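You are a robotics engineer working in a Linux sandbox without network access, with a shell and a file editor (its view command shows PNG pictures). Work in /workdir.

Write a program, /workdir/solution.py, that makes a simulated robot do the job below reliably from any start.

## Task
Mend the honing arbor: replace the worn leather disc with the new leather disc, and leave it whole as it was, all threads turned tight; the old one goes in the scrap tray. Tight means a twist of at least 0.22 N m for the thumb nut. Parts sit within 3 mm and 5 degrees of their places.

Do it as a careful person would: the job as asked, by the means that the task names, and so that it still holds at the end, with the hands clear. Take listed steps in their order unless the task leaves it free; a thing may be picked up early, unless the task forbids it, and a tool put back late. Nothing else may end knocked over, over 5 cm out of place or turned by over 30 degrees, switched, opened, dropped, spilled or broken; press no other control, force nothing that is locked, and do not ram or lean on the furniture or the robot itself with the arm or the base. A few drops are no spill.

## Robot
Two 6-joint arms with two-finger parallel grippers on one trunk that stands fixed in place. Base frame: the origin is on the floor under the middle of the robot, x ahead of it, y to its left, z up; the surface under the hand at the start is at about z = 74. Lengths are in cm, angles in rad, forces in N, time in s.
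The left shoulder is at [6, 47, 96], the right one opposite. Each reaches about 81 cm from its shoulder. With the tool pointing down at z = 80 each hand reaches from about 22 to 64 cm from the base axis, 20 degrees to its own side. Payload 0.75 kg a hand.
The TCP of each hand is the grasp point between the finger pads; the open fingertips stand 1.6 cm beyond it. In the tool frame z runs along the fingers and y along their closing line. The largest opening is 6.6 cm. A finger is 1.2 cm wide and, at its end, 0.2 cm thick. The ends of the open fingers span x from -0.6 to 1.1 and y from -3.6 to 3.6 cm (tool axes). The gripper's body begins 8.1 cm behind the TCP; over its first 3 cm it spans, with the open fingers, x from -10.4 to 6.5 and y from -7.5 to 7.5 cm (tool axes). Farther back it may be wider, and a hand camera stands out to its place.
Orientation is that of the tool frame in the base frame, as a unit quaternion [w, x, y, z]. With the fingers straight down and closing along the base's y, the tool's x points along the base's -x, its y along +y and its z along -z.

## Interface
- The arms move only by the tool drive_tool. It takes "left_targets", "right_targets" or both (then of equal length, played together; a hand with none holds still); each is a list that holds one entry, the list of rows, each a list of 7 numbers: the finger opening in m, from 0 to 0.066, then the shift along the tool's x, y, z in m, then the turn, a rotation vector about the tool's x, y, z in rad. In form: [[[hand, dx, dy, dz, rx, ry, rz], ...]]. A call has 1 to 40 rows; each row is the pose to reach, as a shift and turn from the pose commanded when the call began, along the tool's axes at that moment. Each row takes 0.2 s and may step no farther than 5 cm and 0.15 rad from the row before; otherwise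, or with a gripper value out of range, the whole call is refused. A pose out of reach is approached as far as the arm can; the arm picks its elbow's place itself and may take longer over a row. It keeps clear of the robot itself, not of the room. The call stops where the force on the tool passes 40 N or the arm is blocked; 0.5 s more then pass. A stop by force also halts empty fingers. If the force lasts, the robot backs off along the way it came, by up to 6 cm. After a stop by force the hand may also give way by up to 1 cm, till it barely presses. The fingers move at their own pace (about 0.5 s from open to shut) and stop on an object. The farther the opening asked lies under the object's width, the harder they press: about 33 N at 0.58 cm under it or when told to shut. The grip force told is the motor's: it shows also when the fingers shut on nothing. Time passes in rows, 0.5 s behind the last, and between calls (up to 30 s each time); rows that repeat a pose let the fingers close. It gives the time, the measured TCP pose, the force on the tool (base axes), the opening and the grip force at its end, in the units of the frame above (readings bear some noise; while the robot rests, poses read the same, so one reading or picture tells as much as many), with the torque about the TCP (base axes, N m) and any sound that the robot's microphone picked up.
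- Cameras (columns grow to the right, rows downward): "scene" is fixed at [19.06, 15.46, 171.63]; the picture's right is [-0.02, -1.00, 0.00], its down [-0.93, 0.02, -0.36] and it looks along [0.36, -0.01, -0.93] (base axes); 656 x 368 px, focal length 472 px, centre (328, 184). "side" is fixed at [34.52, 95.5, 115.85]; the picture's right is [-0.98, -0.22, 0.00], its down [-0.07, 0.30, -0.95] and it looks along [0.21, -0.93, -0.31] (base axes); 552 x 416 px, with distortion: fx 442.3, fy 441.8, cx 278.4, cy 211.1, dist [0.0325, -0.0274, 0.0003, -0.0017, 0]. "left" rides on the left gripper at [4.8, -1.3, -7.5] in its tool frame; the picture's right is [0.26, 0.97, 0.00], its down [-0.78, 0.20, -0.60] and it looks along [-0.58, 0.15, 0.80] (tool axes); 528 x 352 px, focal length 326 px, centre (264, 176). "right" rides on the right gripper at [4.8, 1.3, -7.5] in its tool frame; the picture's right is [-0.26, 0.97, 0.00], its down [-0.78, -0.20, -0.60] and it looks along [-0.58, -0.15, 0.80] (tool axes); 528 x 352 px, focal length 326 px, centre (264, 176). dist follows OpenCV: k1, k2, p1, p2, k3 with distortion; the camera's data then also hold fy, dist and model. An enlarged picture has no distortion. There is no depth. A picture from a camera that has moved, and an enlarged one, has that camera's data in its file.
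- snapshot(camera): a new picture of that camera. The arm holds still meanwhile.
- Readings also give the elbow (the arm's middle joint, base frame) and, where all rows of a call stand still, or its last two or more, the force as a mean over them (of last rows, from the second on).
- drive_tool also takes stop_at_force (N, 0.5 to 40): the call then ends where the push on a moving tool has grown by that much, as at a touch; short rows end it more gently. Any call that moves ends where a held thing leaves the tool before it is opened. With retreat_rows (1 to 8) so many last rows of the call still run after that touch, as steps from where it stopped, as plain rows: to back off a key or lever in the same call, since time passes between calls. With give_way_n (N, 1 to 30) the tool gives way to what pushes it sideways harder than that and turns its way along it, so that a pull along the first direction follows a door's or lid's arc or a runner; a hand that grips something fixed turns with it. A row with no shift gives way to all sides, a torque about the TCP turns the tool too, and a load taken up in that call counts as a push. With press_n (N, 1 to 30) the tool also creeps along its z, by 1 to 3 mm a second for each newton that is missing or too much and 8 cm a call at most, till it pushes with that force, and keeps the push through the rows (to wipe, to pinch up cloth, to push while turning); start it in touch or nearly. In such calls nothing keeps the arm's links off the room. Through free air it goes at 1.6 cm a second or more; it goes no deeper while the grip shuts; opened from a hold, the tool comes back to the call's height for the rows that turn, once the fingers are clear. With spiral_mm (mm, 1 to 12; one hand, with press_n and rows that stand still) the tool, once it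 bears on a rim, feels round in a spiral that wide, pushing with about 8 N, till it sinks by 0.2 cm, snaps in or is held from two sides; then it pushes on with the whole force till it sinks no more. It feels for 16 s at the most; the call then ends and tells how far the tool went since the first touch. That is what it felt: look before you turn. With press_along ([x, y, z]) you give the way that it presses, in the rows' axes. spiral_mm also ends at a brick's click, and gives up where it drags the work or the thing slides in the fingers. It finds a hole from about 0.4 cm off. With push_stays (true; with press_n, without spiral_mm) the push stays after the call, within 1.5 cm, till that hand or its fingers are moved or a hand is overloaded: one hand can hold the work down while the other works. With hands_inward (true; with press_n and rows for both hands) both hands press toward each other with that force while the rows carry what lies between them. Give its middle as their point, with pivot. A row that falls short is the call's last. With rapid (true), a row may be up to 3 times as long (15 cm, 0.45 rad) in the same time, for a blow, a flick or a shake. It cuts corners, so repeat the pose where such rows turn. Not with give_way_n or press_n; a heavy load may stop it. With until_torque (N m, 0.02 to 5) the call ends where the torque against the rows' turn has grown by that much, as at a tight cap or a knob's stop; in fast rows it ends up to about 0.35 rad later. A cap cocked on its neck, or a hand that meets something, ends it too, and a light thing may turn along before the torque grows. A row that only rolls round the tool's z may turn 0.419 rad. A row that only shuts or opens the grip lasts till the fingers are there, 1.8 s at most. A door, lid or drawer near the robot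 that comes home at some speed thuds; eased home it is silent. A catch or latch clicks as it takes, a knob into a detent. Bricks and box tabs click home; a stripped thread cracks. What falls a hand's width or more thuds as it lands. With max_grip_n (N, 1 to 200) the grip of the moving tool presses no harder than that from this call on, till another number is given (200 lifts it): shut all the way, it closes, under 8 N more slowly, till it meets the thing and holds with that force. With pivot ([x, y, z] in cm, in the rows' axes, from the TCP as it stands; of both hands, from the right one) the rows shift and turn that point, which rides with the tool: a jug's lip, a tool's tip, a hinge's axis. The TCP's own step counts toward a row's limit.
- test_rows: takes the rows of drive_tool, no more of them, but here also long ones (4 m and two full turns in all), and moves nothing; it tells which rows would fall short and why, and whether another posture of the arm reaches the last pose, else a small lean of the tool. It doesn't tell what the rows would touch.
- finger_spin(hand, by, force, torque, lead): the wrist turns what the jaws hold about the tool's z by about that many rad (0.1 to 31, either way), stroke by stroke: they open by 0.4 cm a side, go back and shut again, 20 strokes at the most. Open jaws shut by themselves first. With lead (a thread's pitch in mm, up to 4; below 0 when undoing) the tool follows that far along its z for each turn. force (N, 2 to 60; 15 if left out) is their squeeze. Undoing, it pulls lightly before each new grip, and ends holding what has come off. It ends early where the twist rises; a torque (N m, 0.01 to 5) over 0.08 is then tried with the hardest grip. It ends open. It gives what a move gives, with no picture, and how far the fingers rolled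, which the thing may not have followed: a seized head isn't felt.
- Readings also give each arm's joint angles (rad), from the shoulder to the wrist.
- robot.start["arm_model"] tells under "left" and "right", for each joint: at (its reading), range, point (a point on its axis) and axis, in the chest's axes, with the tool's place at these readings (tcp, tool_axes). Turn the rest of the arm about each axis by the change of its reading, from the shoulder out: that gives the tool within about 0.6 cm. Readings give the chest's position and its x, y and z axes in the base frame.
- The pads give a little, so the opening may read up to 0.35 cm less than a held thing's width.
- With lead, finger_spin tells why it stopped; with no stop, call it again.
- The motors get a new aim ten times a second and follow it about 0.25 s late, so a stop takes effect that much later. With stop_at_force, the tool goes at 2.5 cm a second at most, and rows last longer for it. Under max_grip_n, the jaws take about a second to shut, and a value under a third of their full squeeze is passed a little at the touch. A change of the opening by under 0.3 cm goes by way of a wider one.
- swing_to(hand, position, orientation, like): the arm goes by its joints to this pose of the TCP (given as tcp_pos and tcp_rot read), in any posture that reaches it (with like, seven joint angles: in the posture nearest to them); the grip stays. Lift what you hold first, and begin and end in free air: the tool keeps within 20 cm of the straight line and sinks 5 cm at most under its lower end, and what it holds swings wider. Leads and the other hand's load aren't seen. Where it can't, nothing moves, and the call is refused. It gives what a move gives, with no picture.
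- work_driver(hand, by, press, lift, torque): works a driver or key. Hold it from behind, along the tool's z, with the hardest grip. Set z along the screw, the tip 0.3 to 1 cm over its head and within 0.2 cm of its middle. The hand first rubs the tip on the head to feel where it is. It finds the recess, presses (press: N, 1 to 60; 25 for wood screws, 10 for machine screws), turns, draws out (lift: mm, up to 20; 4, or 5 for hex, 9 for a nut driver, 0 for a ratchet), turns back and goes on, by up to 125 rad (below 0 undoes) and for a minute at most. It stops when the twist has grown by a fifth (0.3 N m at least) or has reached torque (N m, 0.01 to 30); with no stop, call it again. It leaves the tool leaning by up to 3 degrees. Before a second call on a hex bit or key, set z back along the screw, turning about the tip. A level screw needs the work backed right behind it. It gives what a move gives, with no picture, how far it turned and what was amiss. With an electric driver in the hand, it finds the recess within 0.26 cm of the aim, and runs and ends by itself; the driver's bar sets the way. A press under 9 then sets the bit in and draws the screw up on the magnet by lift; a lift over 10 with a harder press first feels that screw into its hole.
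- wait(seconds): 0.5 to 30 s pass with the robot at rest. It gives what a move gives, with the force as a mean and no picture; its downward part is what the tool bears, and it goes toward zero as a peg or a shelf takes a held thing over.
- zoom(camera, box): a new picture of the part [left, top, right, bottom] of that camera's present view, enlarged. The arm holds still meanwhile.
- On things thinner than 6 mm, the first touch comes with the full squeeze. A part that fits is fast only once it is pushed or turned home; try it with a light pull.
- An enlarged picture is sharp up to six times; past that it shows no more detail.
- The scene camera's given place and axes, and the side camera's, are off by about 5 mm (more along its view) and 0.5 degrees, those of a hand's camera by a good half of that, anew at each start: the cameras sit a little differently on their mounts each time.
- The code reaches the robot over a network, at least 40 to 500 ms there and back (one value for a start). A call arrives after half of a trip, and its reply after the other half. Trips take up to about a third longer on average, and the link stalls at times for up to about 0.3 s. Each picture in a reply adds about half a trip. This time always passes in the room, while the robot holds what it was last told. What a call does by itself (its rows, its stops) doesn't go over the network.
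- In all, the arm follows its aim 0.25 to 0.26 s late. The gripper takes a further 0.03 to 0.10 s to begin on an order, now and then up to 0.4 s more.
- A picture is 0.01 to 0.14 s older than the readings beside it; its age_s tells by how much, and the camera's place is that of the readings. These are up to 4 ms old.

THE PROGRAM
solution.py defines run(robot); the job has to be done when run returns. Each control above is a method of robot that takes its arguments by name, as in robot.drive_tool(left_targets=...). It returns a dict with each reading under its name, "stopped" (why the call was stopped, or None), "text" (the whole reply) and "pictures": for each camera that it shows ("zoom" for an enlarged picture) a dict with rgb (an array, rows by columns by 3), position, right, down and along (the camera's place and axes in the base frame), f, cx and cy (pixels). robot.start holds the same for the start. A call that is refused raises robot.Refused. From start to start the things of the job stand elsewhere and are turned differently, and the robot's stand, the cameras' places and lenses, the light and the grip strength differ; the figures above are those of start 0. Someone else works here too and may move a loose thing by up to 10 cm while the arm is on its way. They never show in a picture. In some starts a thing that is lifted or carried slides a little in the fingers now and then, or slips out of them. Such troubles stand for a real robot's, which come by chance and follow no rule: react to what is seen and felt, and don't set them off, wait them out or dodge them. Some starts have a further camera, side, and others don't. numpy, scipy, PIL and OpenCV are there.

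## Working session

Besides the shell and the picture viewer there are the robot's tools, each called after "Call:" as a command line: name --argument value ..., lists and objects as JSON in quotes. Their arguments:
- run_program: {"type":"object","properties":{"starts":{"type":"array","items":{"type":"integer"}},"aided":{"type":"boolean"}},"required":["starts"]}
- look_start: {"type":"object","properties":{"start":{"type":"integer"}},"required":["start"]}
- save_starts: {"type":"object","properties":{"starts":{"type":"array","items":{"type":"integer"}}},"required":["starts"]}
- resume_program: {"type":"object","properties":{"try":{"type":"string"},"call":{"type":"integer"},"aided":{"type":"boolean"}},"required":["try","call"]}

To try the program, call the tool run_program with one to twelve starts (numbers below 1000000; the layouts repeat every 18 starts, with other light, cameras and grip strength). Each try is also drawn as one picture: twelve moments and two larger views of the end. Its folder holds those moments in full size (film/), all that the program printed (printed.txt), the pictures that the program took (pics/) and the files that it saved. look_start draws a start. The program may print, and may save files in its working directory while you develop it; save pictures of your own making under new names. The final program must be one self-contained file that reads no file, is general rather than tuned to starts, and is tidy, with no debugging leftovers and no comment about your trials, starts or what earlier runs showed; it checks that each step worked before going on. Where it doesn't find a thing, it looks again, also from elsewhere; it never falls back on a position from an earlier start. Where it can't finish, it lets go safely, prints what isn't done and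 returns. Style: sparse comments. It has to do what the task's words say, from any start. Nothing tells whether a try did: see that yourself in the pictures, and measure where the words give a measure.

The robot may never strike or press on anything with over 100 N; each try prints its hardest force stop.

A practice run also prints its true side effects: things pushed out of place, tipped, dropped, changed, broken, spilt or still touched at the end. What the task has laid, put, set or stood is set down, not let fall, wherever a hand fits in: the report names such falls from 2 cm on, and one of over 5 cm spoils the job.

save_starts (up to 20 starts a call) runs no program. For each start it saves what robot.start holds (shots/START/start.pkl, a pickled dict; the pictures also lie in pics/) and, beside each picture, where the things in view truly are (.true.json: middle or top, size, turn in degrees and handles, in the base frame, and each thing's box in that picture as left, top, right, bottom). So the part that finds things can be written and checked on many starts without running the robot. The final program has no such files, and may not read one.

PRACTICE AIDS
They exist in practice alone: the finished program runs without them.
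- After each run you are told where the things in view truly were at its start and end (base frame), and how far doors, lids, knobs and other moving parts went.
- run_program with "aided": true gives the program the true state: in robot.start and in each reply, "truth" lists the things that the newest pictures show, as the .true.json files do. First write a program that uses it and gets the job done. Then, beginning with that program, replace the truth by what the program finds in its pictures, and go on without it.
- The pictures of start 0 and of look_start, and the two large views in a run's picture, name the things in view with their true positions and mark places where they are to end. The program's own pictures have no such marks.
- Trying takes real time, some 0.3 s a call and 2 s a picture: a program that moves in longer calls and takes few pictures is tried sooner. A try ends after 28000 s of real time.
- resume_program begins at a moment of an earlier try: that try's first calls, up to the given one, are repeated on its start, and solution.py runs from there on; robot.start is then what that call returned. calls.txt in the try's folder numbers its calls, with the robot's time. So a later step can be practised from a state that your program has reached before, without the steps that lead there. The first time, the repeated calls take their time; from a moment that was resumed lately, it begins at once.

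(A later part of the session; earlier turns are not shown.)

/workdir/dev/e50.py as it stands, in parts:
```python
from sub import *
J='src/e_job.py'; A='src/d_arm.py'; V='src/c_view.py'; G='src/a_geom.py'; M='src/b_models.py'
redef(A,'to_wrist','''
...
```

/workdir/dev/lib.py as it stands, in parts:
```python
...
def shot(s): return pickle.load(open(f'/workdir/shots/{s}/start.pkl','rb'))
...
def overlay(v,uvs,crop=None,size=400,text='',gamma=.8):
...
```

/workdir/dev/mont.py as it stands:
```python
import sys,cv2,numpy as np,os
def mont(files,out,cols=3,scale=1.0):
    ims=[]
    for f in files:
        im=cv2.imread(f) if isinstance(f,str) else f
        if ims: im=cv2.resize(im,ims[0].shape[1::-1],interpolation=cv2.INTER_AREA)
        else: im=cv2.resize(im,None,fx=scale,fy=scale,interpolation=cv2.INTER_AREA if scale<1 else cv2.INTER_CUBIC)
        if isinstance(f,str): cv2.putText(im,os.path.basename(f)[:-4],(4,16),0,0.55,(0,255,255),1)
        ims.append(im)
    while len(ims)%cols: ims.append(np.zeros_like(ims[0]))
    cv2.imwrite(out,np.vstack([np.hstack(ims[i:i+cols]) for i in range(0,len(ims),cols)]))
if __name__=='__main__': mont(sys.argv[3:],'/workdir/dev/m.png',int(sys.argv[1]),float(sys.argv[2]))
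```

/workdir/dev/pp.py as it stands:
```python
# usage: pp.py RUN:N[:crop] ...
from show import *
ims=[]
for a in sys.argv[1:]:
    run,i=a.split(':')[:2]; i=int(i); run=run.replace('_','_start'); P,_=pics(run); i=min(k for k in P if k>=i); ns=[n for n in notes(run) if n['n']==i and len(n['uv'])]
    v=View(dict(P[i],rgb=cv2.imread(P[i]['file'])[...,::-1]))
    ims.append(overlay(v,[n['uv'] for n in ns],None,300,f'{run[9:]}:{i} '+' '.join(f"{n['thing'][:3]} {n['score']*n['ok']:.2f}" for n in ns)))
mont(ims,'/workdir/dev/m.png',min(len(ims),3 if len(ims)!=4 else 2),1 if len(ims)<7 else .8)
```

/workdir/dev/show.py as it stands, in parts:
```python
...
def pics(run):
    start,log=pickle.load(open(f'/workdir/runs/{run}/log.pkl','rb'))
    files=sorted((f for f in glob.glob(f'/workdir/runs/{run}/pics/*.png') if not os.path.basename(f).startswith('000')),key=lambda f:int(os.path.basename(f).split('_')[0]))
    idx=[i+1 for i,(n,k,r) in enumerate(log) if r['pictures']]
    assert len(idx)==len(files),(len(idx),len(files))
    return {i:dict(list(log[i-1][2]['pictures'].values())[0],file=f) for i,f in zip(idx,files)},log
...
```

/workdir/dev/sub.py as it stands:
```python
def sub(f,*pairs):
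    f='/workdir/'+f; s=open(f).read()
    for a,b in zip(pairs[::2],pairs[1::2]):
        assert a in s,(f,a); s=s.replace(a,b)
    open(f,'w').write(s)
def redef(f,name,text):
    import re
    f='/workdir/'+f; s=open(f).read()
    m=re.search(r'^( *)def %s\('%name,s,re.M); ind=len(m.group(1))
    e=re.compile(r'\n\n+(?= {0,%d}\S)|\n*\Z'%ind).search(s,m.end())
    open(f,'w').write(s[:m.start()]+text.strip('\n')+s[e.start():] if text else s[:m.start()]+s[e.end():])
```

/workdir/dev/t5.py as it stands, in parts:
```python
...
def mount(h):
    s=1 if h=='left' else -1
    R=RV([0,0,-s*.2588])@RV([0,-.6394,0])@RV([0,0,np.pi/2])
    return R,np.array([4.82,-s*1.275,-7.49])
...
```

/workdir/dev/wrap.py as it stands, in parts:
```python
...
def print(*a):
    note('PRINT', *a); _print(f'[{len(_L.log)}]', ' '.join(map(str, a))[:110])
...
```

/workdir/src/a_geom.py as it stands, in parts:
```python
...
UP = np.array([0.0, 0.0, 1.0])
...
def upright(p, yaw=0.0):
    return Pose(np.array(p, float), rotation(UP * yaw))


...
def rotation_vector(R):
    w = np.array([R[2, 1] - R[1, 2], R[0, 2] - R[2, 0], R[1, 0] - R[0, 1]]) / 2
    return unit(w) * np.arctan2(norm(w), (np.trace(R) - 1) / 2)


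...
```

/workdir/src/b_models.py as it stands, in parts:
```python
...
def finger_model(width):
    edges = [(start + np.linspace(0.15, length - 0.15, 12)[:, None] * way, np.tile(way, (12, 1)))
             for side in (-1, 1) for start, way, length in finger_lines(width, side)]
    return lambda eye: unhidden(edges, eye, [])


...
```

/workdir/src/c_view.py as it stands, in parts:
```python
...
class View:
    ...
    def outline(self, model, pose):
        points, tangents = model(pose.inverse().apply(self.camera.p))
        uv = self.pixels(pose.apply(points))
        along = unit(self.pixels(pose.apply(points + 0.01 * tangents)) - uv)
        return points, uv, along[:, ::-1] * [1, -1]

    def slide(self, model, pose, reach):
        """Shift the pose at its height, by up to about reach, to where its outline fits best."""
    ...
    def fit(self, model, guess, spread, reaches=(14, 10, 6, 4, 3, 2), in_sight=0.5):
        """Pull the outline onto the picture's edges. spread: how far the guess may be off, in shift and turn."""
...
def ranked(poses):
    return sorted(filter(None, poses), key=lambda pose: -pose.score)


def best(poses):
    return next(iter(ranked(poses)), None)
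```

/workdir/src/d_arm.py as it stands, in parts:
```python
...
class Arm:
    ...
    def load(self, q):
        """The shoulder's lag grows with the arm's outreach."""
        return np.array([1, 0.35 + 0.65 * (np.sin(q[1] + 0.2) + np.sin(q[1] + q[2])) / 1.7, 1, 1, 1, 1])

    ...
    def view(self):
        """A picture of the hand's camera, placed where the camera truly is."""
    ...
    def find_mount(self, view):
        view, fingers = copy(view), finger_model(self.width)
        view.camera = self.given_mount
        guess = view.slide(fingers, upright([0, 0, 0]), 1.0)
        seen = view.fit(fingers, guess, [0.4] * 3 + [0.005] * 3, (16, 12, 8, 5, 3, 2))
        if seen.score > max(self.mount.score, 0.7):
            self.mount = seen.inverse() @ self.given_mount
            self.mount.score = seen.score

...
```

```bash
cd /workdir/dev; cat lib.py; python3 pp.py 018_117:1 018_117:7 018_117:22 018_125:1 018_125:7 018_125:22
```

```text
import glob
for f in sorted(glob.glob('/workdir/src/*.py')): exec(compile(open(f).read(),f,'exec'))
import pickle, json, sys, time
from mont import mont
np.set_printoptions(suppress=True,linewidth=200,precision=2)
def shot(s): return pickle.load(open(f'/workdir/shots/{s}/start.pkl','rb'))
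def truths(s):
    out={}
    for f in glob.glob(f'/workdir/shots/{s}/pics/*.true.json'):
        j=json.load(open(f))
        for t in (j if isinstance(j,list) else j['things']):
            if 'centre' in t: out[t['name']]=t
    return out
def overlay(v,uvs,crop=None,size=400,text='',gamma=.8):
    im=(255*v.rgb[...,::-1]**gamma).astype(np.uint8).copy()
    if crop:
        a=np.concatenate(uvs); c=(a.min(0)+a.max(0))/2; r=(a.max(0)-a.min(0)).max()/2*crop; k=size/2/r
        M=np.array([[k,0,size/2-k*c[0]],[0,k,size/2-k*c[1]]]); im=cv2.warpAffine(im,M,(size,size),flags=cv2.INTER_CUBIC)
    else: M=np.eye(2,3)
    for uv,col in zip(uvs,[(0,255,255),(0,0,255),(255,0,255),(255,255,0)]*9):
        for u in uv@M[:,:2].T+M[:,2]:
            if np.abs(u).max()<5000: cv2.circle(im,tuple(np.round(u*16).astype(int)),10,col,-1,cv2.LINE_AA,4)
    cv2.putText(im,text,(4,16),0,.5,(0,0,255),1); return im
```

View /workdir/dev/m.png

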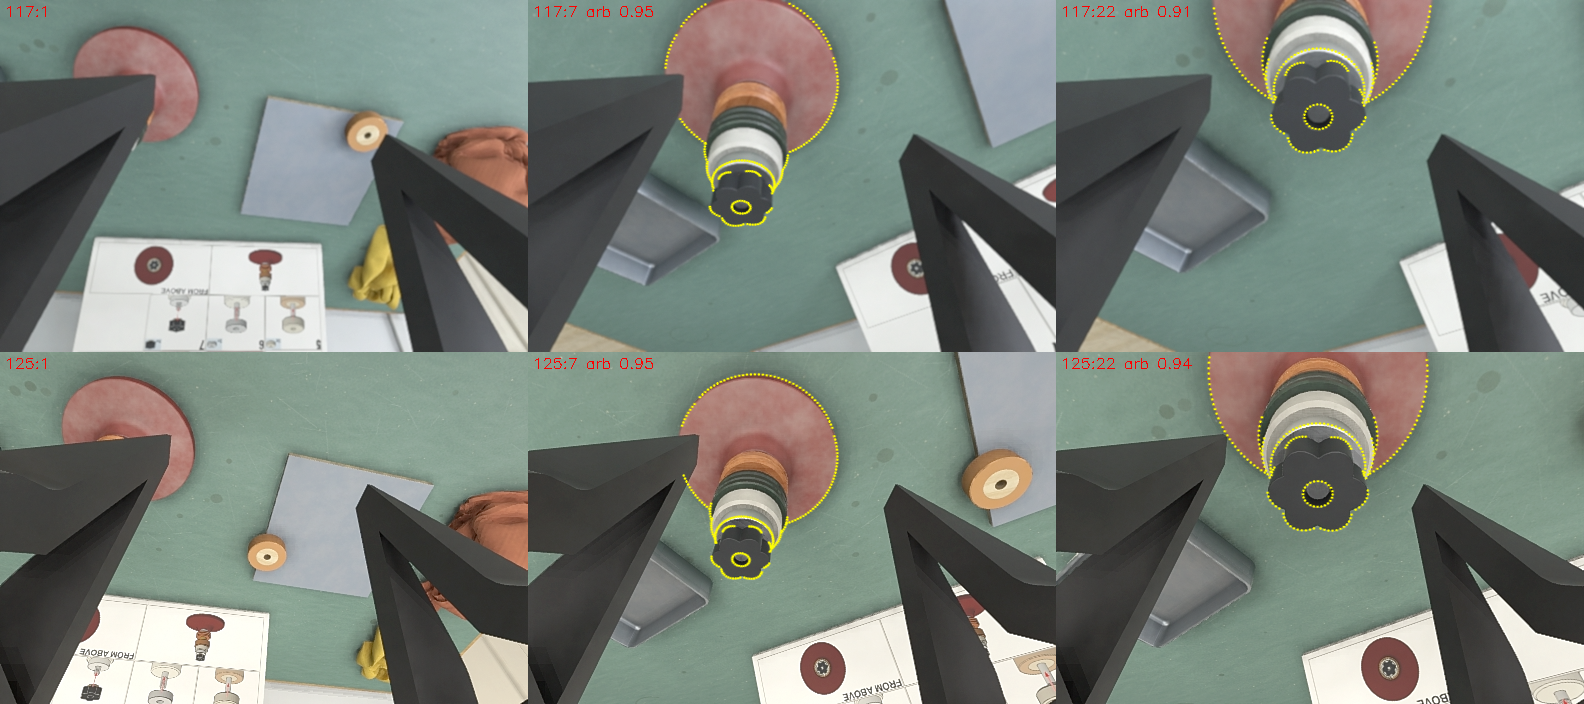

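```bash
cd /workdir/dev; ls ../shots | wc -l; ls ../shots | sort -n | tr '\n' ' '; cat > t41.py <<'EOF'
from show import *
ims=[]
for run in ('018_start117','018_start125'):
    P,log=pics(run); start=pickle.load(open(f'/workdir/runs/{run}/log.pkl','rb'))[0]
    class R: pass
    r=R(); r.start=start; arm=Arm(r,'left'); print(arm.width, P[1]['f'],P[1]['cx'],P[1]['cy'])
    for i in (1,7,22):
        v=View(dict(P[i],rgb=cv2.imread(P[i]['file'])[...,::-1])); v.camera=arm.given_mount; fingers=finger_model(arm.width)
        fits=[]
        for dz in (0,-0.7,0.7):
            g=v.slide(fingers,upright([0,0,dz]),1.0); s=v.fit(fingers,g,[0.4]*3+[0.005]*3,(16,12,8,5,3,2)); fits.append(s); print(run,i,dz,g.p,round(g.score,2),s.p,round(s.score,2))
        ims.append(overlay(v,[v.outline(fingers,f)[1] for f in (fits[0],best(fits))]))
mont(ims,'m.png',3,1)
EOF
python3 t41.py
```

```text
18
0 1 2 3 4 5 6 7 8 9 10 11 12 13 14 15 16 17 6.59 326.3 264.0 176.0
018_start117 1 0 [ 0.2  -0.14  0.  ] 0.65 [ 0.21 -0.07 -0.14] 0.76
018_start117 1 -0.7 [ 0.49  0.01 -0.7 ] 0.74 [ 0.44  0.06 -0.78] 0.99
018_start117 1 0.7 [-0.1  -0.23  0.7 ] 0.63 [-0.22 -0.31  0.83] 0.53
018_start117 7 0 [ 0.17 -0.14  0.  ] 0.6 [ 0.27 -0.04 -0.29] 0.64
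018_start117 7 -0.7 [ 0.51 -0.03 -0.7 ] 0.7 [ 0.43  0.06 -0.78] 1.0
018_start117 7 0.7 [-0.35  0.79  0.7 ] 0.62 [-0.19  0.84  0.6 ] 0.48
018_start117 22 0 [ 0.17 -0.14  0.  ] 0.59 [ 0.25 -0.04 -0.26] 0.66
018_start117 22 -0.7 [ 0.51 -0.03 -0.7 ] 0.69 [ 0.43  0.06 -0.77] 1.0
018_start117 22 0.7 [-0.13 -0.22  0.7 ] 0.52 [-0.06 -0.22  0.49] 0.41
6.65 326.3 264.0 176.0
018_start125 1 0 [-0.08 -0.04  0.  ] 0.73 [-0.08 -0.05  0.11] 0.67
018_start125 1 -0.7 [ 0.25 -0.29 -0.7 ] 0.56 [ 0.14 -0.29 -0.38] 0.46
018_start125 1 0.7 [-0.38  0.23  0.7 ] 0.87 [-0.32  0.23  0.72] 1.0
018_start125 7 0 [-0.12 -0.06  0.  ] 0.71 [-0.07 -0.05  0.12] 0.62
018_start125 7 -0.7 [ 0.34  0.42 -0.7 ] 0.53 [ 0.23  0.46 -0.5 ] 0.4
018_start125 7 0.7 [-0.42  0.24  0.7 ] 0.87 [-0.32  0.23  0.72] 1.0
018_start125 22 0 [-0.12 -0.06  0.  ] 0.7 [-0.07 -0.05  0.12] 0.63
018_start125 22 -0.7 [ 0.28 -0.3  -0.7 ] 0.51 [ 0.19 -0.35 -0.49] 0.38
018_start125 22 0.7 [-0.42  0.24  0.7 ] 0.83 [-0.32  0.23  0.72] 1.0
```

View /workdir/dev/m.png

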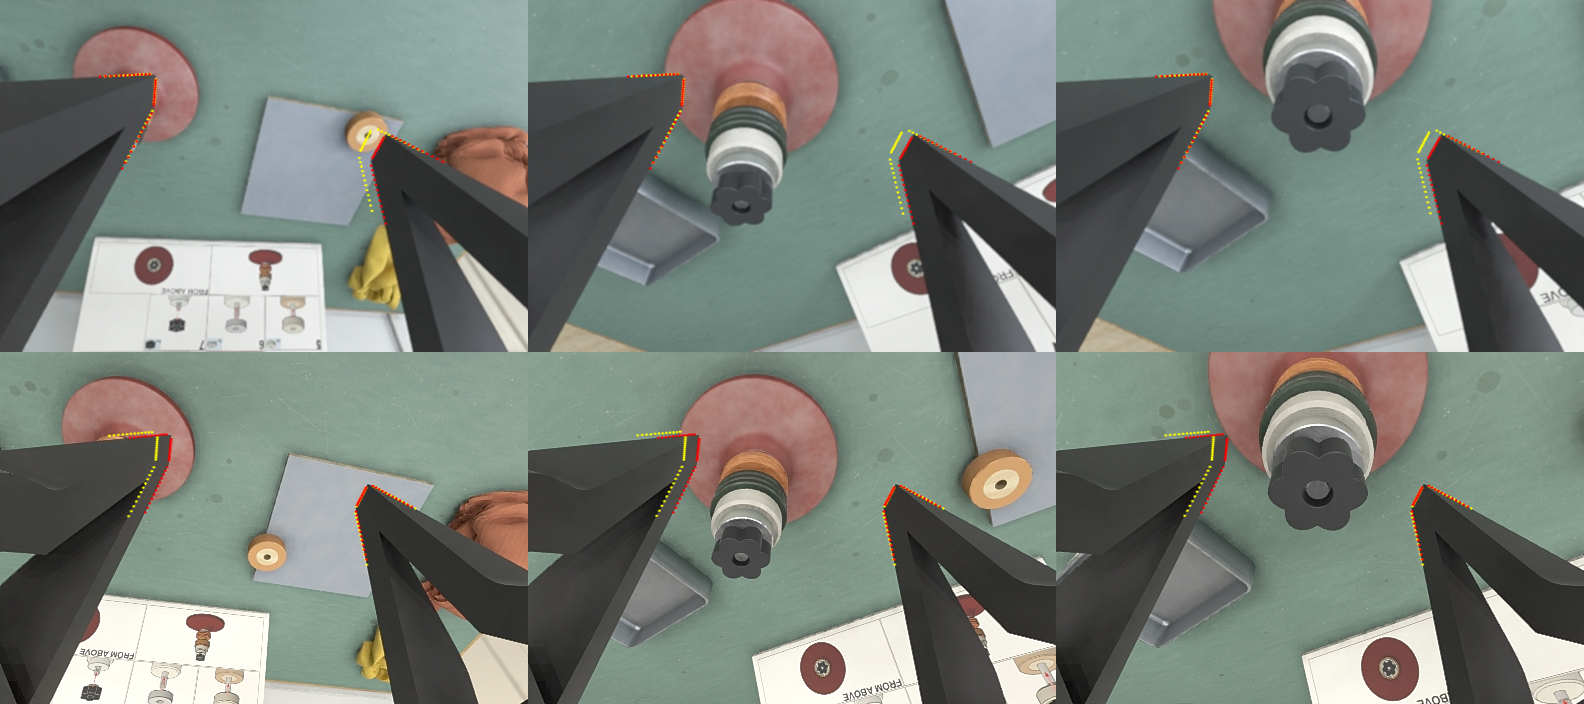

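```bash
cd /workdir/dev; cat > e52.py <<'EOF'
from sub import *
sub('src/d_arm.py', '''        guess = view.slide(fingers, upright([0, 0, 0]), 1.0)
        seen = view.fit(fingers, guess, [0.4] * 3 + [0.005] * 3, (16, 12, 8, 5, 3, 2))
''', '''        guesses = [view.slide(fingers, upright(UP * depth), 1.3) for depth in np.linspace(-1.2, 1.2, 7)]
        seen = best(view.fit(fingers, guess, [0.4] * 3 + [0.005] * 3, (12, 8, 5, 3, 2)) for guess in ranked(guesses))
''')
EOF
python3 e52.py; cd ..; ./nt 018_start119 17 70 'nudge|withdraw|search.*None' 190;  ./nt 018_start116 20 80 'nudge|withdraw|search.*None' 190
```

```text
[17 35s] move l [53.6 12.2 93.5] err [-0.04 -0.08 -0.8 ] lean 3 q [0.02 1.58 0.14]
[18 35s] loc arbor [56.45 19.09 74.14] tilt [0.1 -0.6] s 0.94 | true [57.1, 18.8, 81.5] y-53 t0
[18 35s] == take_off nut
[19 38s] move l [52.8 11.8 93.6] err [-0.07 -0.01 -0.6 ] lean 2 q [0.02 1.6 0.13]
[20 38s] loc arbor [56.39 19.15 74.14] tilt [0. -0.7] s 0.93 | true [57.1, 18.8, 81.5] y-53 t0
[20 38s] loc arbor [56.35 19.13 74.14] tilt [-0.8 -1.2] s 0.76 | true [57.1, 18.8, 81.5] y-53 t0
[20 38s] loc arbor [56.4 19.16 74.14] tilt [0.5 -0.4] s 0.70 | true [57.1, 18.8, 81.5] y-53 t0
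[20 38s] loc arbor [56.41 19.16 74.14] tilt [0.5 -0.4] s 0.74 | true [57.1, 18.8, 81.5] y-53 t0
[20 38s] loc arbor [56.41 19.16 74.14] tilt [0.5 -0.5] s 0.80 | true [57.1, 18.8, 81.5] y-53 t0
[20 38s] on_spindle nut True 0.000
[21 41s] move l [56. 19.2 92.8] err [-0.21 -0.08 -0.44] lean 0 q [0.03 1.59 -0.01]
[22 41s] loc arbor [56.93 18.97 74.12] tilt [0.2 -0.3] s 0.96 | true [57.1, 18.8, 81.5] y-53 t0
[23 44s] move l [57. 18.9 89.9] err [0.04 0.03 0.62] lean 0 q [0.03 1.57 -0.01]
[27 51s] trim [0.07 -0.02 -0.08]
[28 53s] grip 0.000 3.370
[29 55s] turn False -2.885 rise 0.069 twist -0.052 w 3.370
[34 67s] trim [-0.03 0.07 0.05]
[35 68s] grip 0.000 3.360
[36 72s] turn False -2.887 rise 0.207 twist -0.038 w 3.360
[37 76s] trim [-0.01 0.02 0.14]
[38 78s] grip 0.000 3.400
[39 82s] turn False -2.894 rise 0.345 twist -0.068 w 3.390
[40 86s] trim [-0.03 0.01 0.08]
[41 88s] grip 0.000 3.370
[42 92s] turn False -2.894 rise 0.484 twist -0.058 w 3.370
[43 97s] trim [0.09 0.02 0.09]
[44 98s] grip 0.000 3.340
[45 102s] turn False -2.897 rise 0.622 twist -0.098 w 3.340
[46 107s] trim [0.02 -0.04 -0.04]
[47 108s] grip 0.000 3.370
[48 112s] turn False -2.883 rise 0.760 twist -0.053 w 3.370
[49 116s] trim [-0.02 -0.02 0.02]
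[50 118s] grip 0.000 3.390
[51 122s] turn False -2.890 rise 0.898 twist -0.031 w 3.390
[54 130s] trim [0.02 0.08 0.11]
[55 132s] grip 0.000 3.350
[56 134s] turn False 0.012 rise 0.900 twist 0.034 w 3.350
[59 141s] turn False -2.896 rise 0.900 twist -0.032 w 3.350
[62 149s] trim [0.13 0.04 0.04]
[63 151s] grip 0.000 0.000
[64 153s] grip 6.600 6.620
[64 153s] PRINT Trouble: the fingers missed the nut
[64 153s] == take_off nut
[65 161s] move l [53.4 11.8 93.6] err [-0.1 0.07 -0.27] lean 4 q [0.02 1.59 0.13]
[66 161s] loc arbor [56.39 19.11 74.14] tilt [0.2 -0.4] s 0.73 | true [57.1, 18.8, 81.5] y-53 t0
[66 161s] loc arbor [56.39 19.11 74.14] tilt [0.2 -0.5] s 0.70 | true [57.1, 18.8, 81.5] y-53 t0
[66 161s] loc arbor [56.4 19.11 74.14] tilt [0.2 -0.5] s 0.67 | true [57.1, 18.8, 81.5] y-53 t0
[66 161s] loc arbor [56.4 19.11 74.14] tilt [0.2 -0.5] s 0.70 | true [57.1, 18.8, 81.5] y-53 t0
[66 161s] loc arbor [56.39 19.11 74.14] tilt [0.2 -0.5] s 0.92 | true [57.1, 18.8, 81.5] y-53 t0
[66 161s] on_spindle nut False 0.000
[66 161s] == pick_up left nut
[69 167s] move l [25.1 30.9 103. ] err [-0.06 0.05 0.22] lean 0 q [0.03 1.44 -0.04]
[20 32s] loc arbor [43.67 14.79 74.23] tilt [-0. -0.7] s 0.93 | true [44.0, 14.7, 81.5] y-91 t0
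[20 32s] loc arbor [43.63 14.77 74.23] tilt [-0.8 -1.1] s 0.79 | true [44.0, 14.7, 81.5] y-91 t0
[20 32s] loc arbor [43.69 14.79 74.23] tilt [0.4 -0.5] s 0.69 | true [44.0, 14.7, 81.5] y-91 t0
[20 32s] loc arbor [43.69 14.79 74.23] tilt [0.5 -0.5] s 0.76 | true [44.0, 14.7, 81.5] y-91 t0
[20 32s] loc arbor [43.69 14.8 74.23] tilt [0.4 -0.6] s 0.83 | true [44.0, 14.7, 81.5] y-91 t0
[20 32s] on_spindle nut True 0.000
[21 35s] move l [43.3 14.9 92.9] err [-0. 0.05 -0.34] lean 0 q [0.07 1.32 -0.04]
[22 35s] loc arbor [43.58 14.74 74.22] tilt [0.3 -0.2] s 0.94 | true [44.0, 14.7, 81.5] y-91 t0
[23 37s] move l [43.7 14.7 90. ] err [0.02 0.01 -0.02] lean 0 q [0.07 1.25 -0.05]
[23 37s] trim [0.02 0.01 -0.02]
[24 38s] grip 0.000 3.320
[25 41s] turn False -2.887 rise 0.070 twist -0.002 w 3.310
[26 45s] trim [0.05 -0.01 -0.01]
[27 47s] grip 0.000 3.370
[28 50s] turn False -2.883 rise 0.208 twist -0.053 w 3.390
[29 54s] trim [0.05 -0. -0.06]
[30 56s] grip 0.000 3.360
[31 60s] turn False -2.889 rise 0.346 twist -0.063 w 3.350
[32 64s] trim [0.05 -0.03 -0.14]
[33 65s] grip 0.000 3.330
[34 69s] turn False -2.889 rise 0.484 twist -0.072 w 3.320
[35 73s] trim [0.02 -0.05 -0.25]
[36 74s] grip 0.000 3.360
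[37 78s] turn False -2.883 rise 0.622 twist -0.045 w 3.360
[40 85s] trim [0.05 0.01 -0.16]
[41 86s] grip 0.000 3.350
[42 90s] turn False -2.880 rise 0.760 twist -0.048 w 3.320
[43 94s] trim [0.07 0.02 -0.23]
[44 95s] grip 0.000 3.290
[45 99s] turn False -2.883 rise 0.898 twist -0.046 w 3.280
[47 105s] trim [0.13 -0.01 0.05]
[48 106s] grip 0.000 3.320
[49 109s] turn False 0.014 rise 0.900 twist -0.019 w 3.320
[52 115s] turn False -2.889 rise 0.900 twist -0.016 w 3.320
[54 120s] trim [0.08 -0.11 0.16]
[55 122s] grip 0.000 3.290
[56 124s] STOP drive_tool stopped in row 8 (left hand): the held thing left the tool; the commanded pose is now the measured one
[58 127s] move l [43.6 14.9 94.2] err [0.03 0.01 -0.17] lean 1 q [0.06 1.34 -0.3 ]
[59 129s] grip 6.600 6.580
[59 129s] PRINT Trouble: turning the nut stopped in row 8 (left hand): the held thing left the tool; the commanded pose is now the measured one
[59 129s] == take_off nut
[60 131s] move l [38.7 8.4 93.7] err [-0.13 0.02 -0.06] lean 0 q [0.07 1.38 0.12]
[61 131s] loc arbor [43.14 12.74 74.23] tilt [0.3 0.2] s 0.60 | true [43.5, 12.6, 81.5] y-71 t0
[61 131s] loc arbor [43.12 12.76 74.23] tilt [0. 0.8] s 0.58 | true [43.5, 12.6, 81.5] y-71 t0
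[61 131s] loc arbor [43.12 12.78 74.23] tilt [-0.2 1. ] s 0.57 | true [43.5, 12.6, 81.5] y-71 t0
[61 131s] loc arbor [43.15 12.74 74.23] tilt [0.6 0.3] s 0.67 | true [43.5, 12.6, 81.5] y-71 t0
[61 131s] loc arbor [43.12 12.77 74.23] tilt [0.3 0.9] s 0.53 | true [43.5, 12.6, 81.5] y-71 t0
[62 134s] move l [38.1 6.7 93.7] err [0.01 0.05 -0.04] lean 0 q [0.06 1.41 0.12]
[63 134s] loc arbor [43.17 12.72 74.23] tilt [-0.1 -0.7] s 0.97 | true [43.5, 12.6, 81.5] y-71 t0
[63 134s] loc arbor [43.12 12.71 74.23] tilt [-1.2 -1. ] s 0.72 | true [43.5, 12.6, 81.5] y-71 t0
[63 134s] loc arbor [43.19 12.72 74.23] tilt [0.5 -0.5] s 0.68 | true [43.5, 12.6, 81.5] y-71 t0
[63 134s] loc arbor [43.19 12.72 74.23] tilt [0.6 -0.5] s 0.86 | true [43.5, 12.6, 81.5] y-71 t0
[63 134s] loc arbor [43.17 12.73 74.23] tilt [0.1 -0.6] s 0.70 | true [43.5, 12.6, 81.5] y-71 t0
[63 134s] on_spindle nut True 0.900
[64 136s] move l [42.8 13. 92.9] err [-0.06 -0.14 0.07] lean 0 q [0.07 1.35 -0.03]
[65 136s] loc arbor [43.13 12.69 74.19] tilt [0.2 -0.2] s 0.94 | true [43.5, 12.6, 81.5] y-71 t0
[66 138s] move l [43.2 12.6 90.9] err [0.01 0.02 -0.07] lean 0 q [0.06 1.3 -0.04]
[66 138s] trim [0.01 0.02 -0.07]
[67 140s] grip 0.000 3.320
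[68 142s] turn False -2.889 rise 0.900 twist 0.020 w 3.320
[69 146s] trim [0.01 -0.01 0.11]
[70 148s] grip 0.000 3.360
[71 150s] turn False 0.014 rise 0.900 twist -0.021 w 3.360
[73 154s] move l [43.3 12.6 92.9] err [0. -0.02 -0.26] lean 1 q [0.07 1.34 -0. ]
[74 154s] loc nut [43.33 12.49 90.38] tilt [-1.7 1.9] s 0.96 | true [43.5, 12.5, 91.1] y151 t2
[74 154s] == park left
[75 159s] move l [30.5 32. 81.3] err [-0.04 -0.08 0.12] lean 2 q [0.09 0.68 -0.12]
[76 159s] loc nut [30.46 31.92 78.9 ] tilt [0. 0.2] s 0.96 | true [30.5, 32.0, 79.7] y148 t1
[76 159s] == set_down left
[77 162s] move l [30.5 32. 76. ] err [0.09 -0.1 0.5 ] lean 1 q [0.13 0.5 -0.15]
[78 163s] grip 6.600 6.570
[79 166s] move l [28.7 33.1 81.5] err [0.09 -0.1 0.13] lean 1 q [0.09 0.64 -0.12]
[80 166s] recognise nut [30.49 31.96 74.04] tilt [-1.1 -1.2] s 1.00 | true [30.5, 31.9, 74.9] y148 t0
[80 166s] == take_off flange
```

Call:
save_starts --starts '[200,201,202,203,204,205,206,207,208,209,210,211,212,213,214,215,216,217,218,219]'

```text
shots/200: start.pkl, pics/000_scene.true.json, pics/000_right.true.json, pics/000_left.true.json, pics/000_side.true.json
shots/201: start.pkl, pics/000_scene.true.json, pics/000_right.true.json, pics/000_left.true.json, pics/000_side.true.json
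shots/202: start.pkl, pics/000_scene.true.json, pics/000_right.true.json, pics/000_left.true.json, pics/000_side.true.json
shots/203: start.pkl, pics/000_scene.true.json, pics/000_right.true.json, pics/000_left.true.json, pics/000_side.true.json
shots/204: start.pkl, pics/000_scene.true.json, pics/000_right.true.json, pics/000_left.true.json, pics/000_side.true.json
shots/205: start.pkl, pics/000_scene.true.json, pics/000_right.true.json, pics/000_left.true.json, pics/000_side.true.json
shots/206: start.pkl, pics/000_scene.true.json, pics/000_right.true.json, pics/000_left.true.json, pics/000_side.true.json
shots/207: start.pkl, pics/000_scene.true.json, pics/000_right.true.json, pics/000_left.true.json, pics/000_side.true.json
shots/208: start.pkl, pics/000_scene.true.json, pics/000_right.true.json, pics/000_left.true.json, pics/000_side.true.json
shots/209: start.pkl, pics/000_scene.true.json, pics/000_right.true.json, pics/000_left.true.json, pics/000_side.true.json
shots/210: start.pkl, pics/000_scene.true.json, pics/000_right.true.json, pics/000_left.true.json, pics/000_side.true.json
shots/211: start.pkl, pics/000_scene.true.json, pics/000_right.true.json, pics/000_left.true.json, pics/000_side.true.json
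shots/212: start.pkl, pics/000_scene.true.json, pics/000_right.true.json, pics/000_left.true.json, pics/000_side.true.json
shots/213: start.pkl, pics/000_scene.true.json, pics/000_right.true.json, pics/000_left.true.json, pics/000_side.true.json
shots/214: start.pkl, pics/000_scene.true.json, pics/000_right.true.json, pics/000_left.true.json, pics/000_side.true.json
shots/215: start.pkl, pics/000_scene.true.json, pics/000_right.true.json, pics/000_left.true.json, pics/000_side.true.json
shots/216: start.pkl, pics/000_scene.true.json, pics/000_right.true.json, pics/000_left.true.json, pics/000_side.true.json
shots/217: start.pkl, pics/000_scene.true.json, pics/000_right.true.json, pics/000_left.true.json, pics/000_side.true.json
shots/218: start.pkl, pics/000_scene.true.json, pics/000_right.true.json, pics/000_left.true.json, pics/000_side.true.json
shots/219: start.pkl, pics/000_scene.true.json, pics/000_right.true.json, pics/000_left.true.json, pics/000_side.true.json
```

Call:
save_starts --starts '[220,221,222,223,224,225,226,227,228,229,230,231,232,233,234,235,236,237,238,239]'

```text
shots/220: start.pkl, pics/000_scene.true.json, pics/000_right.true.json, pics/000_left.true.json, pics/000_side.true.json
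shots/221: start.pkl, pics/000_scene.true.json, pics/000_right.true.json, pics/000_left.true.json, pics/000_side.true.json
shots/222: start.pkl, pics/000_scene.true.json, pics/000_right.true.json, pics/000_left.true.json, pics/000_side.true.json
shots/223: start.pkl, pics/000_scene.true.json, pics/000_right.true.json, pics/000_left.true.json, pics/000_side.true.json
shots/224: start.pkl, pics/000_scene.true.json, pics/000_right.true.json, pics/000_left.true.json, pics/000_side.true.json
shots/225: start.pkl, pics/000_scene.true.json, pics/000_right.true.json, pics/000_left.true.json, pics/000_side.true.json
shots/226: start.pkl, pics/000_scene.true.json, pics/000_right.true.json, pics/000_left.true.json, pics/000_side.true.json
shots/227: start.pkl, pics/000_scene.true.json, pics/000_right.true.json, pics/000_left.true.json, pics/000_side.true.json
shots/228: start.pkl, pics/000_scene.true.json, pics/000_right.true.json, pics/000_left.true.json, pics/000_side.true.json
shots/229: start.pkl, pics/000_scene.true.json, pics/000_right.true.json, pics/000_left.true.json, pics/000_side.true.json
shots/230: start.pkl, pics/000_scene.true.json, pics/000_right.true.json, pics/000_left.true.json, pics/000_side.true.json
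shots/231: start.pkl, pics/000_scene.true.json, pics/000_right.true.json, pics/000_left.true.json, pics/000_side.true.json
shots/232: start.pkl, pics/000_scene.true.json, pics/000_right.true.json, pics/000_left.true.json, pics/000_side.true.json
shots/233: start.pkl, pics/000_scene.true.json, pics/000_right.true.json, pics/000_left.true.json, pics/000_side.true.json
shots/234: start.pkl, pics/000_scene.true.json, pics/000_right.true.json, pics/000_left.true.json, pics/000_side.true.json
shots/235: start.pkl, pics/000_scene.true.json, pics/000_right.true.json, pics/000_left.true.json, pics/000_side.true.json
shots/236: start.pkl, pics/000_scene.true.json, pics/000_right.true.json, pics/000_left.true.json, pics/000_side.true.json
shots/237: start.pkl, pics/000_scene.true.json, pics/000_right.true.json, pics/000_left.true.json, pics/000_side.true.json
shots/238: start.pkl, pics/000_scene.true.json, pics/000_right.true.json, pics/000_left.true.json, pics/000_side.true.json
shots/239: start.pkl, pics/000_scene.true.json, pics/000_right.true.json, pics/000_left.true.json, pics/000_side.true.json
```

Call:
save_starts --starts '[240,241,242,243,244,245,246,247,248,249,250,251,252,253,254,255,256,257,258,259]'

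```text
shots/240: start.pkl, pics/000_scene.true.json, pics/000_right.true.json, pics/000_left.true.json, pics/000_side.true.json
shots/241: start.pkl, pics/000_scene.true.json, pics/000_right.true.json, pics/000_left.true.json, pics/000_side.true.json
shots/242: start.pkl, pics/000_scene.true.json, pics/000_right.true.json, pics/000_left.true.json, pics/000_side.true.json
shots/243: start.pkl, pics/000_scene.true.json, pics/000_right.true.json, pics/000_left.true.json, pics/000_side.true.json
shots/244: start.pkl, pics/000_scene.true.json, pics/000_right.true.json, pics/000_left.true.json, pics/000_side.true.json
shots/245: start.pkl, pics/000_scene.true.json, pics/000_right.true.json, pics/000_left.true.json, pics/000_side.true.json
shots/246: start.pkl, pics/000_scene.true.json, pics/000_right.true.json, pics/000_left.true.json, pics/000_side.true.json
shots/247: start.pkl, pics/000_scene.true.json, pics/000_right.true.json, pics/000_left.true.json, pics/000_side.true.json
shots/248: start.pkl, pics/000_scene.true.json, pics/000_right.true.json, pics/000_left.true.json, pics/000_side.true.json
shots/249: start.pkl, pics/000_scene.true.json, pics/000_right.true.json, pics/000_left.true.json, pics/000_side.true.json
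shots/250: start.pkl, pics/000_scene.true.json, pics/000_right.true.json, pics/000_left.true.json, pics/000_side.true.json
shots/251: start.pkl, pics/000_scene.true.json, pics/000_right.true.json, pics/000_left.true.json, pics/000_side.true.json
shots/252: start.pkl, pics/000_scene.true.json, pics/000_right.true.json, pics/000_left.true.json, pics/000_side.true.json
shots/253: start.pkl, pics/000_scene.true.json, pics/000_right.true.json, pics/000_left.true.json, pics/000_side.true.json
shots/254: start.pkl, pics/000_scene.true.json, pics/000_right.true.json, pics/000_left.true.json, pics/000_side.true.json
shots/255: start.pkl, pics/000_scene.true.json, pics/000_right.true.json, pics/000_left.true.json, pics/000_side.true.json
shots/256: start.pkl, pics/000_scene.true.json, pics/000_right.true.json, pics/000_left.true.json, pics/000_side.true.json
shots/257: start.pkl, pics/000_scene.true.json, pics/000_right.true.json, pics/000_left.true.json, pics/000_side.true.json
shots/258: start.pkl, pics/000_scene.true.json, pics/000_right.true.json, pics/000_left.true.json, pics/000_side.true.json
shots/259: start.pkl, pics/000_scene.true.json, pics/000_right.true.json, pics/000_left.true.json, pics/000_side.true.json
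```

```bash
cd /workdir/dev; cat > t42.py <<'EOF'
from lib import *
class R: pass
out=[]
for s in list(range(18))+list(range(200,260)):
    r=R(); r.start=shot(s)
    for name in ('left','right'):
        arm=Arm(r,name); v=View(r.start['pictures'][name]); t=time.time(); arm.find_mount(v)
        out.append((s,name,arm.mount.score,*(arm.mount.p-arm.given_mount.p),*np.degrees(rotation_vector(arm.mount.R@arm.given_mount.R.T)),v.f,arm.width))
        if arm.mount.score<0.96: print(out[-1][:2],np.array(out[-1][2:]))
a=np.array([o[2:] for o in out]); print(a.mean(0),a.std(0),a.min(0),a.max(0),time.time()-t,sep='\n')
EOF
python3 t42.py; cd ..; ./nt 018_start119 51 64 'withdraw|search.*None' 190;  ./nt 018_start116 45 59 'withdraw|search.*None' 190; cat dev/calls.py
```

```text
(13, 'left') [  0.88  -0.37  -0.15   0.61   0.06  -0.07   0.04 326.3    6.61]
(16, 'left') [  0.91   0.45   0.02  -0.29   0.15   0.01  -0.15 326.3    6.57]
(210, 'left') [  0.9    0.01   0.09   0.12   0.29  -0.04  -0.37 326.3    6.59]
(216, 'left') [  0.96   0.2    0.2   -0.05   0.21   0.01  -0.26 326.3    6.6 ]
(217, 'left') [  0.94   0.04  -0.22   0.16   0.17  -0.06  -0.11 326.3    6.63]
(220, 'left') [  0.91  -0.54  -0.1    0.56   0.09  -0.1   -0.02 326.3    6.59]
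(222, 'left') [  0.96  -0.26   0.07   0.13   0.22  -0.07  -0.29 326.3    6.6 ]
(253, 'right') [  0.96  -0.06  -0.16   0.14  -0.07  -0.05   0.12 326.3    6.62]
(254, 'left') [  0.93   0.22  -0.09  -0.69   0.22  -0.09  -0.24 326.3    6.61]
[  0.99  -0.06  -0.01   0.06  -0.01  -0.07   0.01 326.3    6.6 ]
[0.02 0.23 0.18 0.29 0.2  0.03 0.23 0.   0.02]
[  0.88  -0.58  -0.48  -0.78  -0.36  -0.15  -0.5  326.3    6.55]
[  1.     0.52   0.51   0.99   0.37   0.01   0.55 326.3    6.64]
0.0455782413482666
[51 122s] turn False -2.890 rise 0.898 twist -0.031 w 3.390
[53 129s] nudge [-8.2 0. 0. ] got [0.1 -9.4 11.2 1. -7.7]
[54 130s] nudge [-4.6 0. 0. ] got [-0.5 -4.8 -3.5 -1.2 4.3]
[54 130s] trim [0.02 0.08 0.11]
[55 132s] grip 0.000 3.350
[56 134s] turn False 0.012 rise 0.900 twist 0.034 w 3.350
[57 136s] nudge [-17.2 -0. -0. ] got [-0.2 -1.3 -4.7 -0.1 -0. ]
[58 138s] nudge [-12. -0. -0.] got [-0.4 -8.1 10.8 -0.1 -2.2]
[59 141s] turn False -2.896 rise 0.900 twist -0.032 w 3.350
[61 147s] nudge [16.4 0. 0. ] got [0. 15.4 -8.6 0. 0.3]
[62 149s] nudge [5.8 0. 0. ] got [-0.1 14.6 -18.6 -0. 14.1]
[62 149s] trim [0.13 0.04 0.04]
[63 151s] grip 0.000 0.000
[64 153s] grip 6.600 6.620
[64 153s] PRINT Trouble: the fingers missed the nut
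[64 153s] == take_off nut
[45 99s] turn False -2.883 rise 0.898 twist -0.046 w 3.280
[47 105s] nudge [-4.7 0. 0. ] got [-0. -6.6 0.9 -1.8 0.6]
[47 105s] trim [0.13 -0.01 0.05]
[48 106s] grip 0.000 3.320
[49 109s] turn False 0.014 rise 0.900 twist -0.019 w 3.320
[50 111s] nudge [-20.2 -0. -0. ] got [-1.3 -8.2 0.9 2.2 0.4]
[51 112s] nudge [-14.2 -0. -0. ] got [-0.1 -1.3 0.1 1. 0.2]
[52 115s] turn False -2.889 rise 0.900 twist -0.016 w 3.320
[54 120s] nudge [13.8 0. 0. ] got [0.4 10.6 -0.2 -1.8 -2.4]
[54 120s] trim [0.08 -0.11 0.16]
[55 122s] grip 0.000 3.290
[56 124s] STOP drive_tool stopped in row 8 (left hand): the held thing left the tool; the commanded pose is now the measured one
[58 127s] move l [43.6 14.9 94.2] err [0.03 0.01 -0.17] lean 1 q [0.06 1.34 -0.3 ]
[59 129s] grip 6.600 6.580
[59 129s] PRINT Trouble: turning the nut stopped in row 8 (left hand): the held thing left the tool; the commanded pose is now the measured one
[59 129s] == take_off nut
import pickle,numpy as np,sys
np.set_printoptions(suppress=True,precision=3,linewidth=200)
s,log=pickle.load(open(f'/workdir/runs/{sys.argv[1]}/log.pkl','rb')); h=sys.argv[4] if len(sys.argv)>4 else 'left'
for i in range(int(sys.argv[2]),int(sys.argv[3])+1):
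    n,k,r=log[i-1]
    if h+'_tcp_pos' in r:
        rows=k.get(h+'_targets',[[[0]*7]])[0]
        o=f"{i} {n[:2]} n{len(rows)} o{rows[-1][0]*100:.1f} {r[h+'_tcp_pos']} F{r[h+'_wrist_force']} Mz{r[h+'_moment'][2]} w{r[h+'_gripper_width']} q{[round(x*1000) for x in np.array(r[h+'_joint angles'])[[0,1,3,4,5]]]} r{r[h+'_joint angles'][6]:.1f} {'STOP' if r['stopped'] else ''}"
    else: o=f"{i} pic "+' '.join(f"{t['name'][:5]}{t['centre']} y{t['yaw']:.0f} t{t['tilt']}" for t in r.get('truth',[]) if t['name'] in('thumb nut','arbor foot'))
    print(o.replace(',',''))
```

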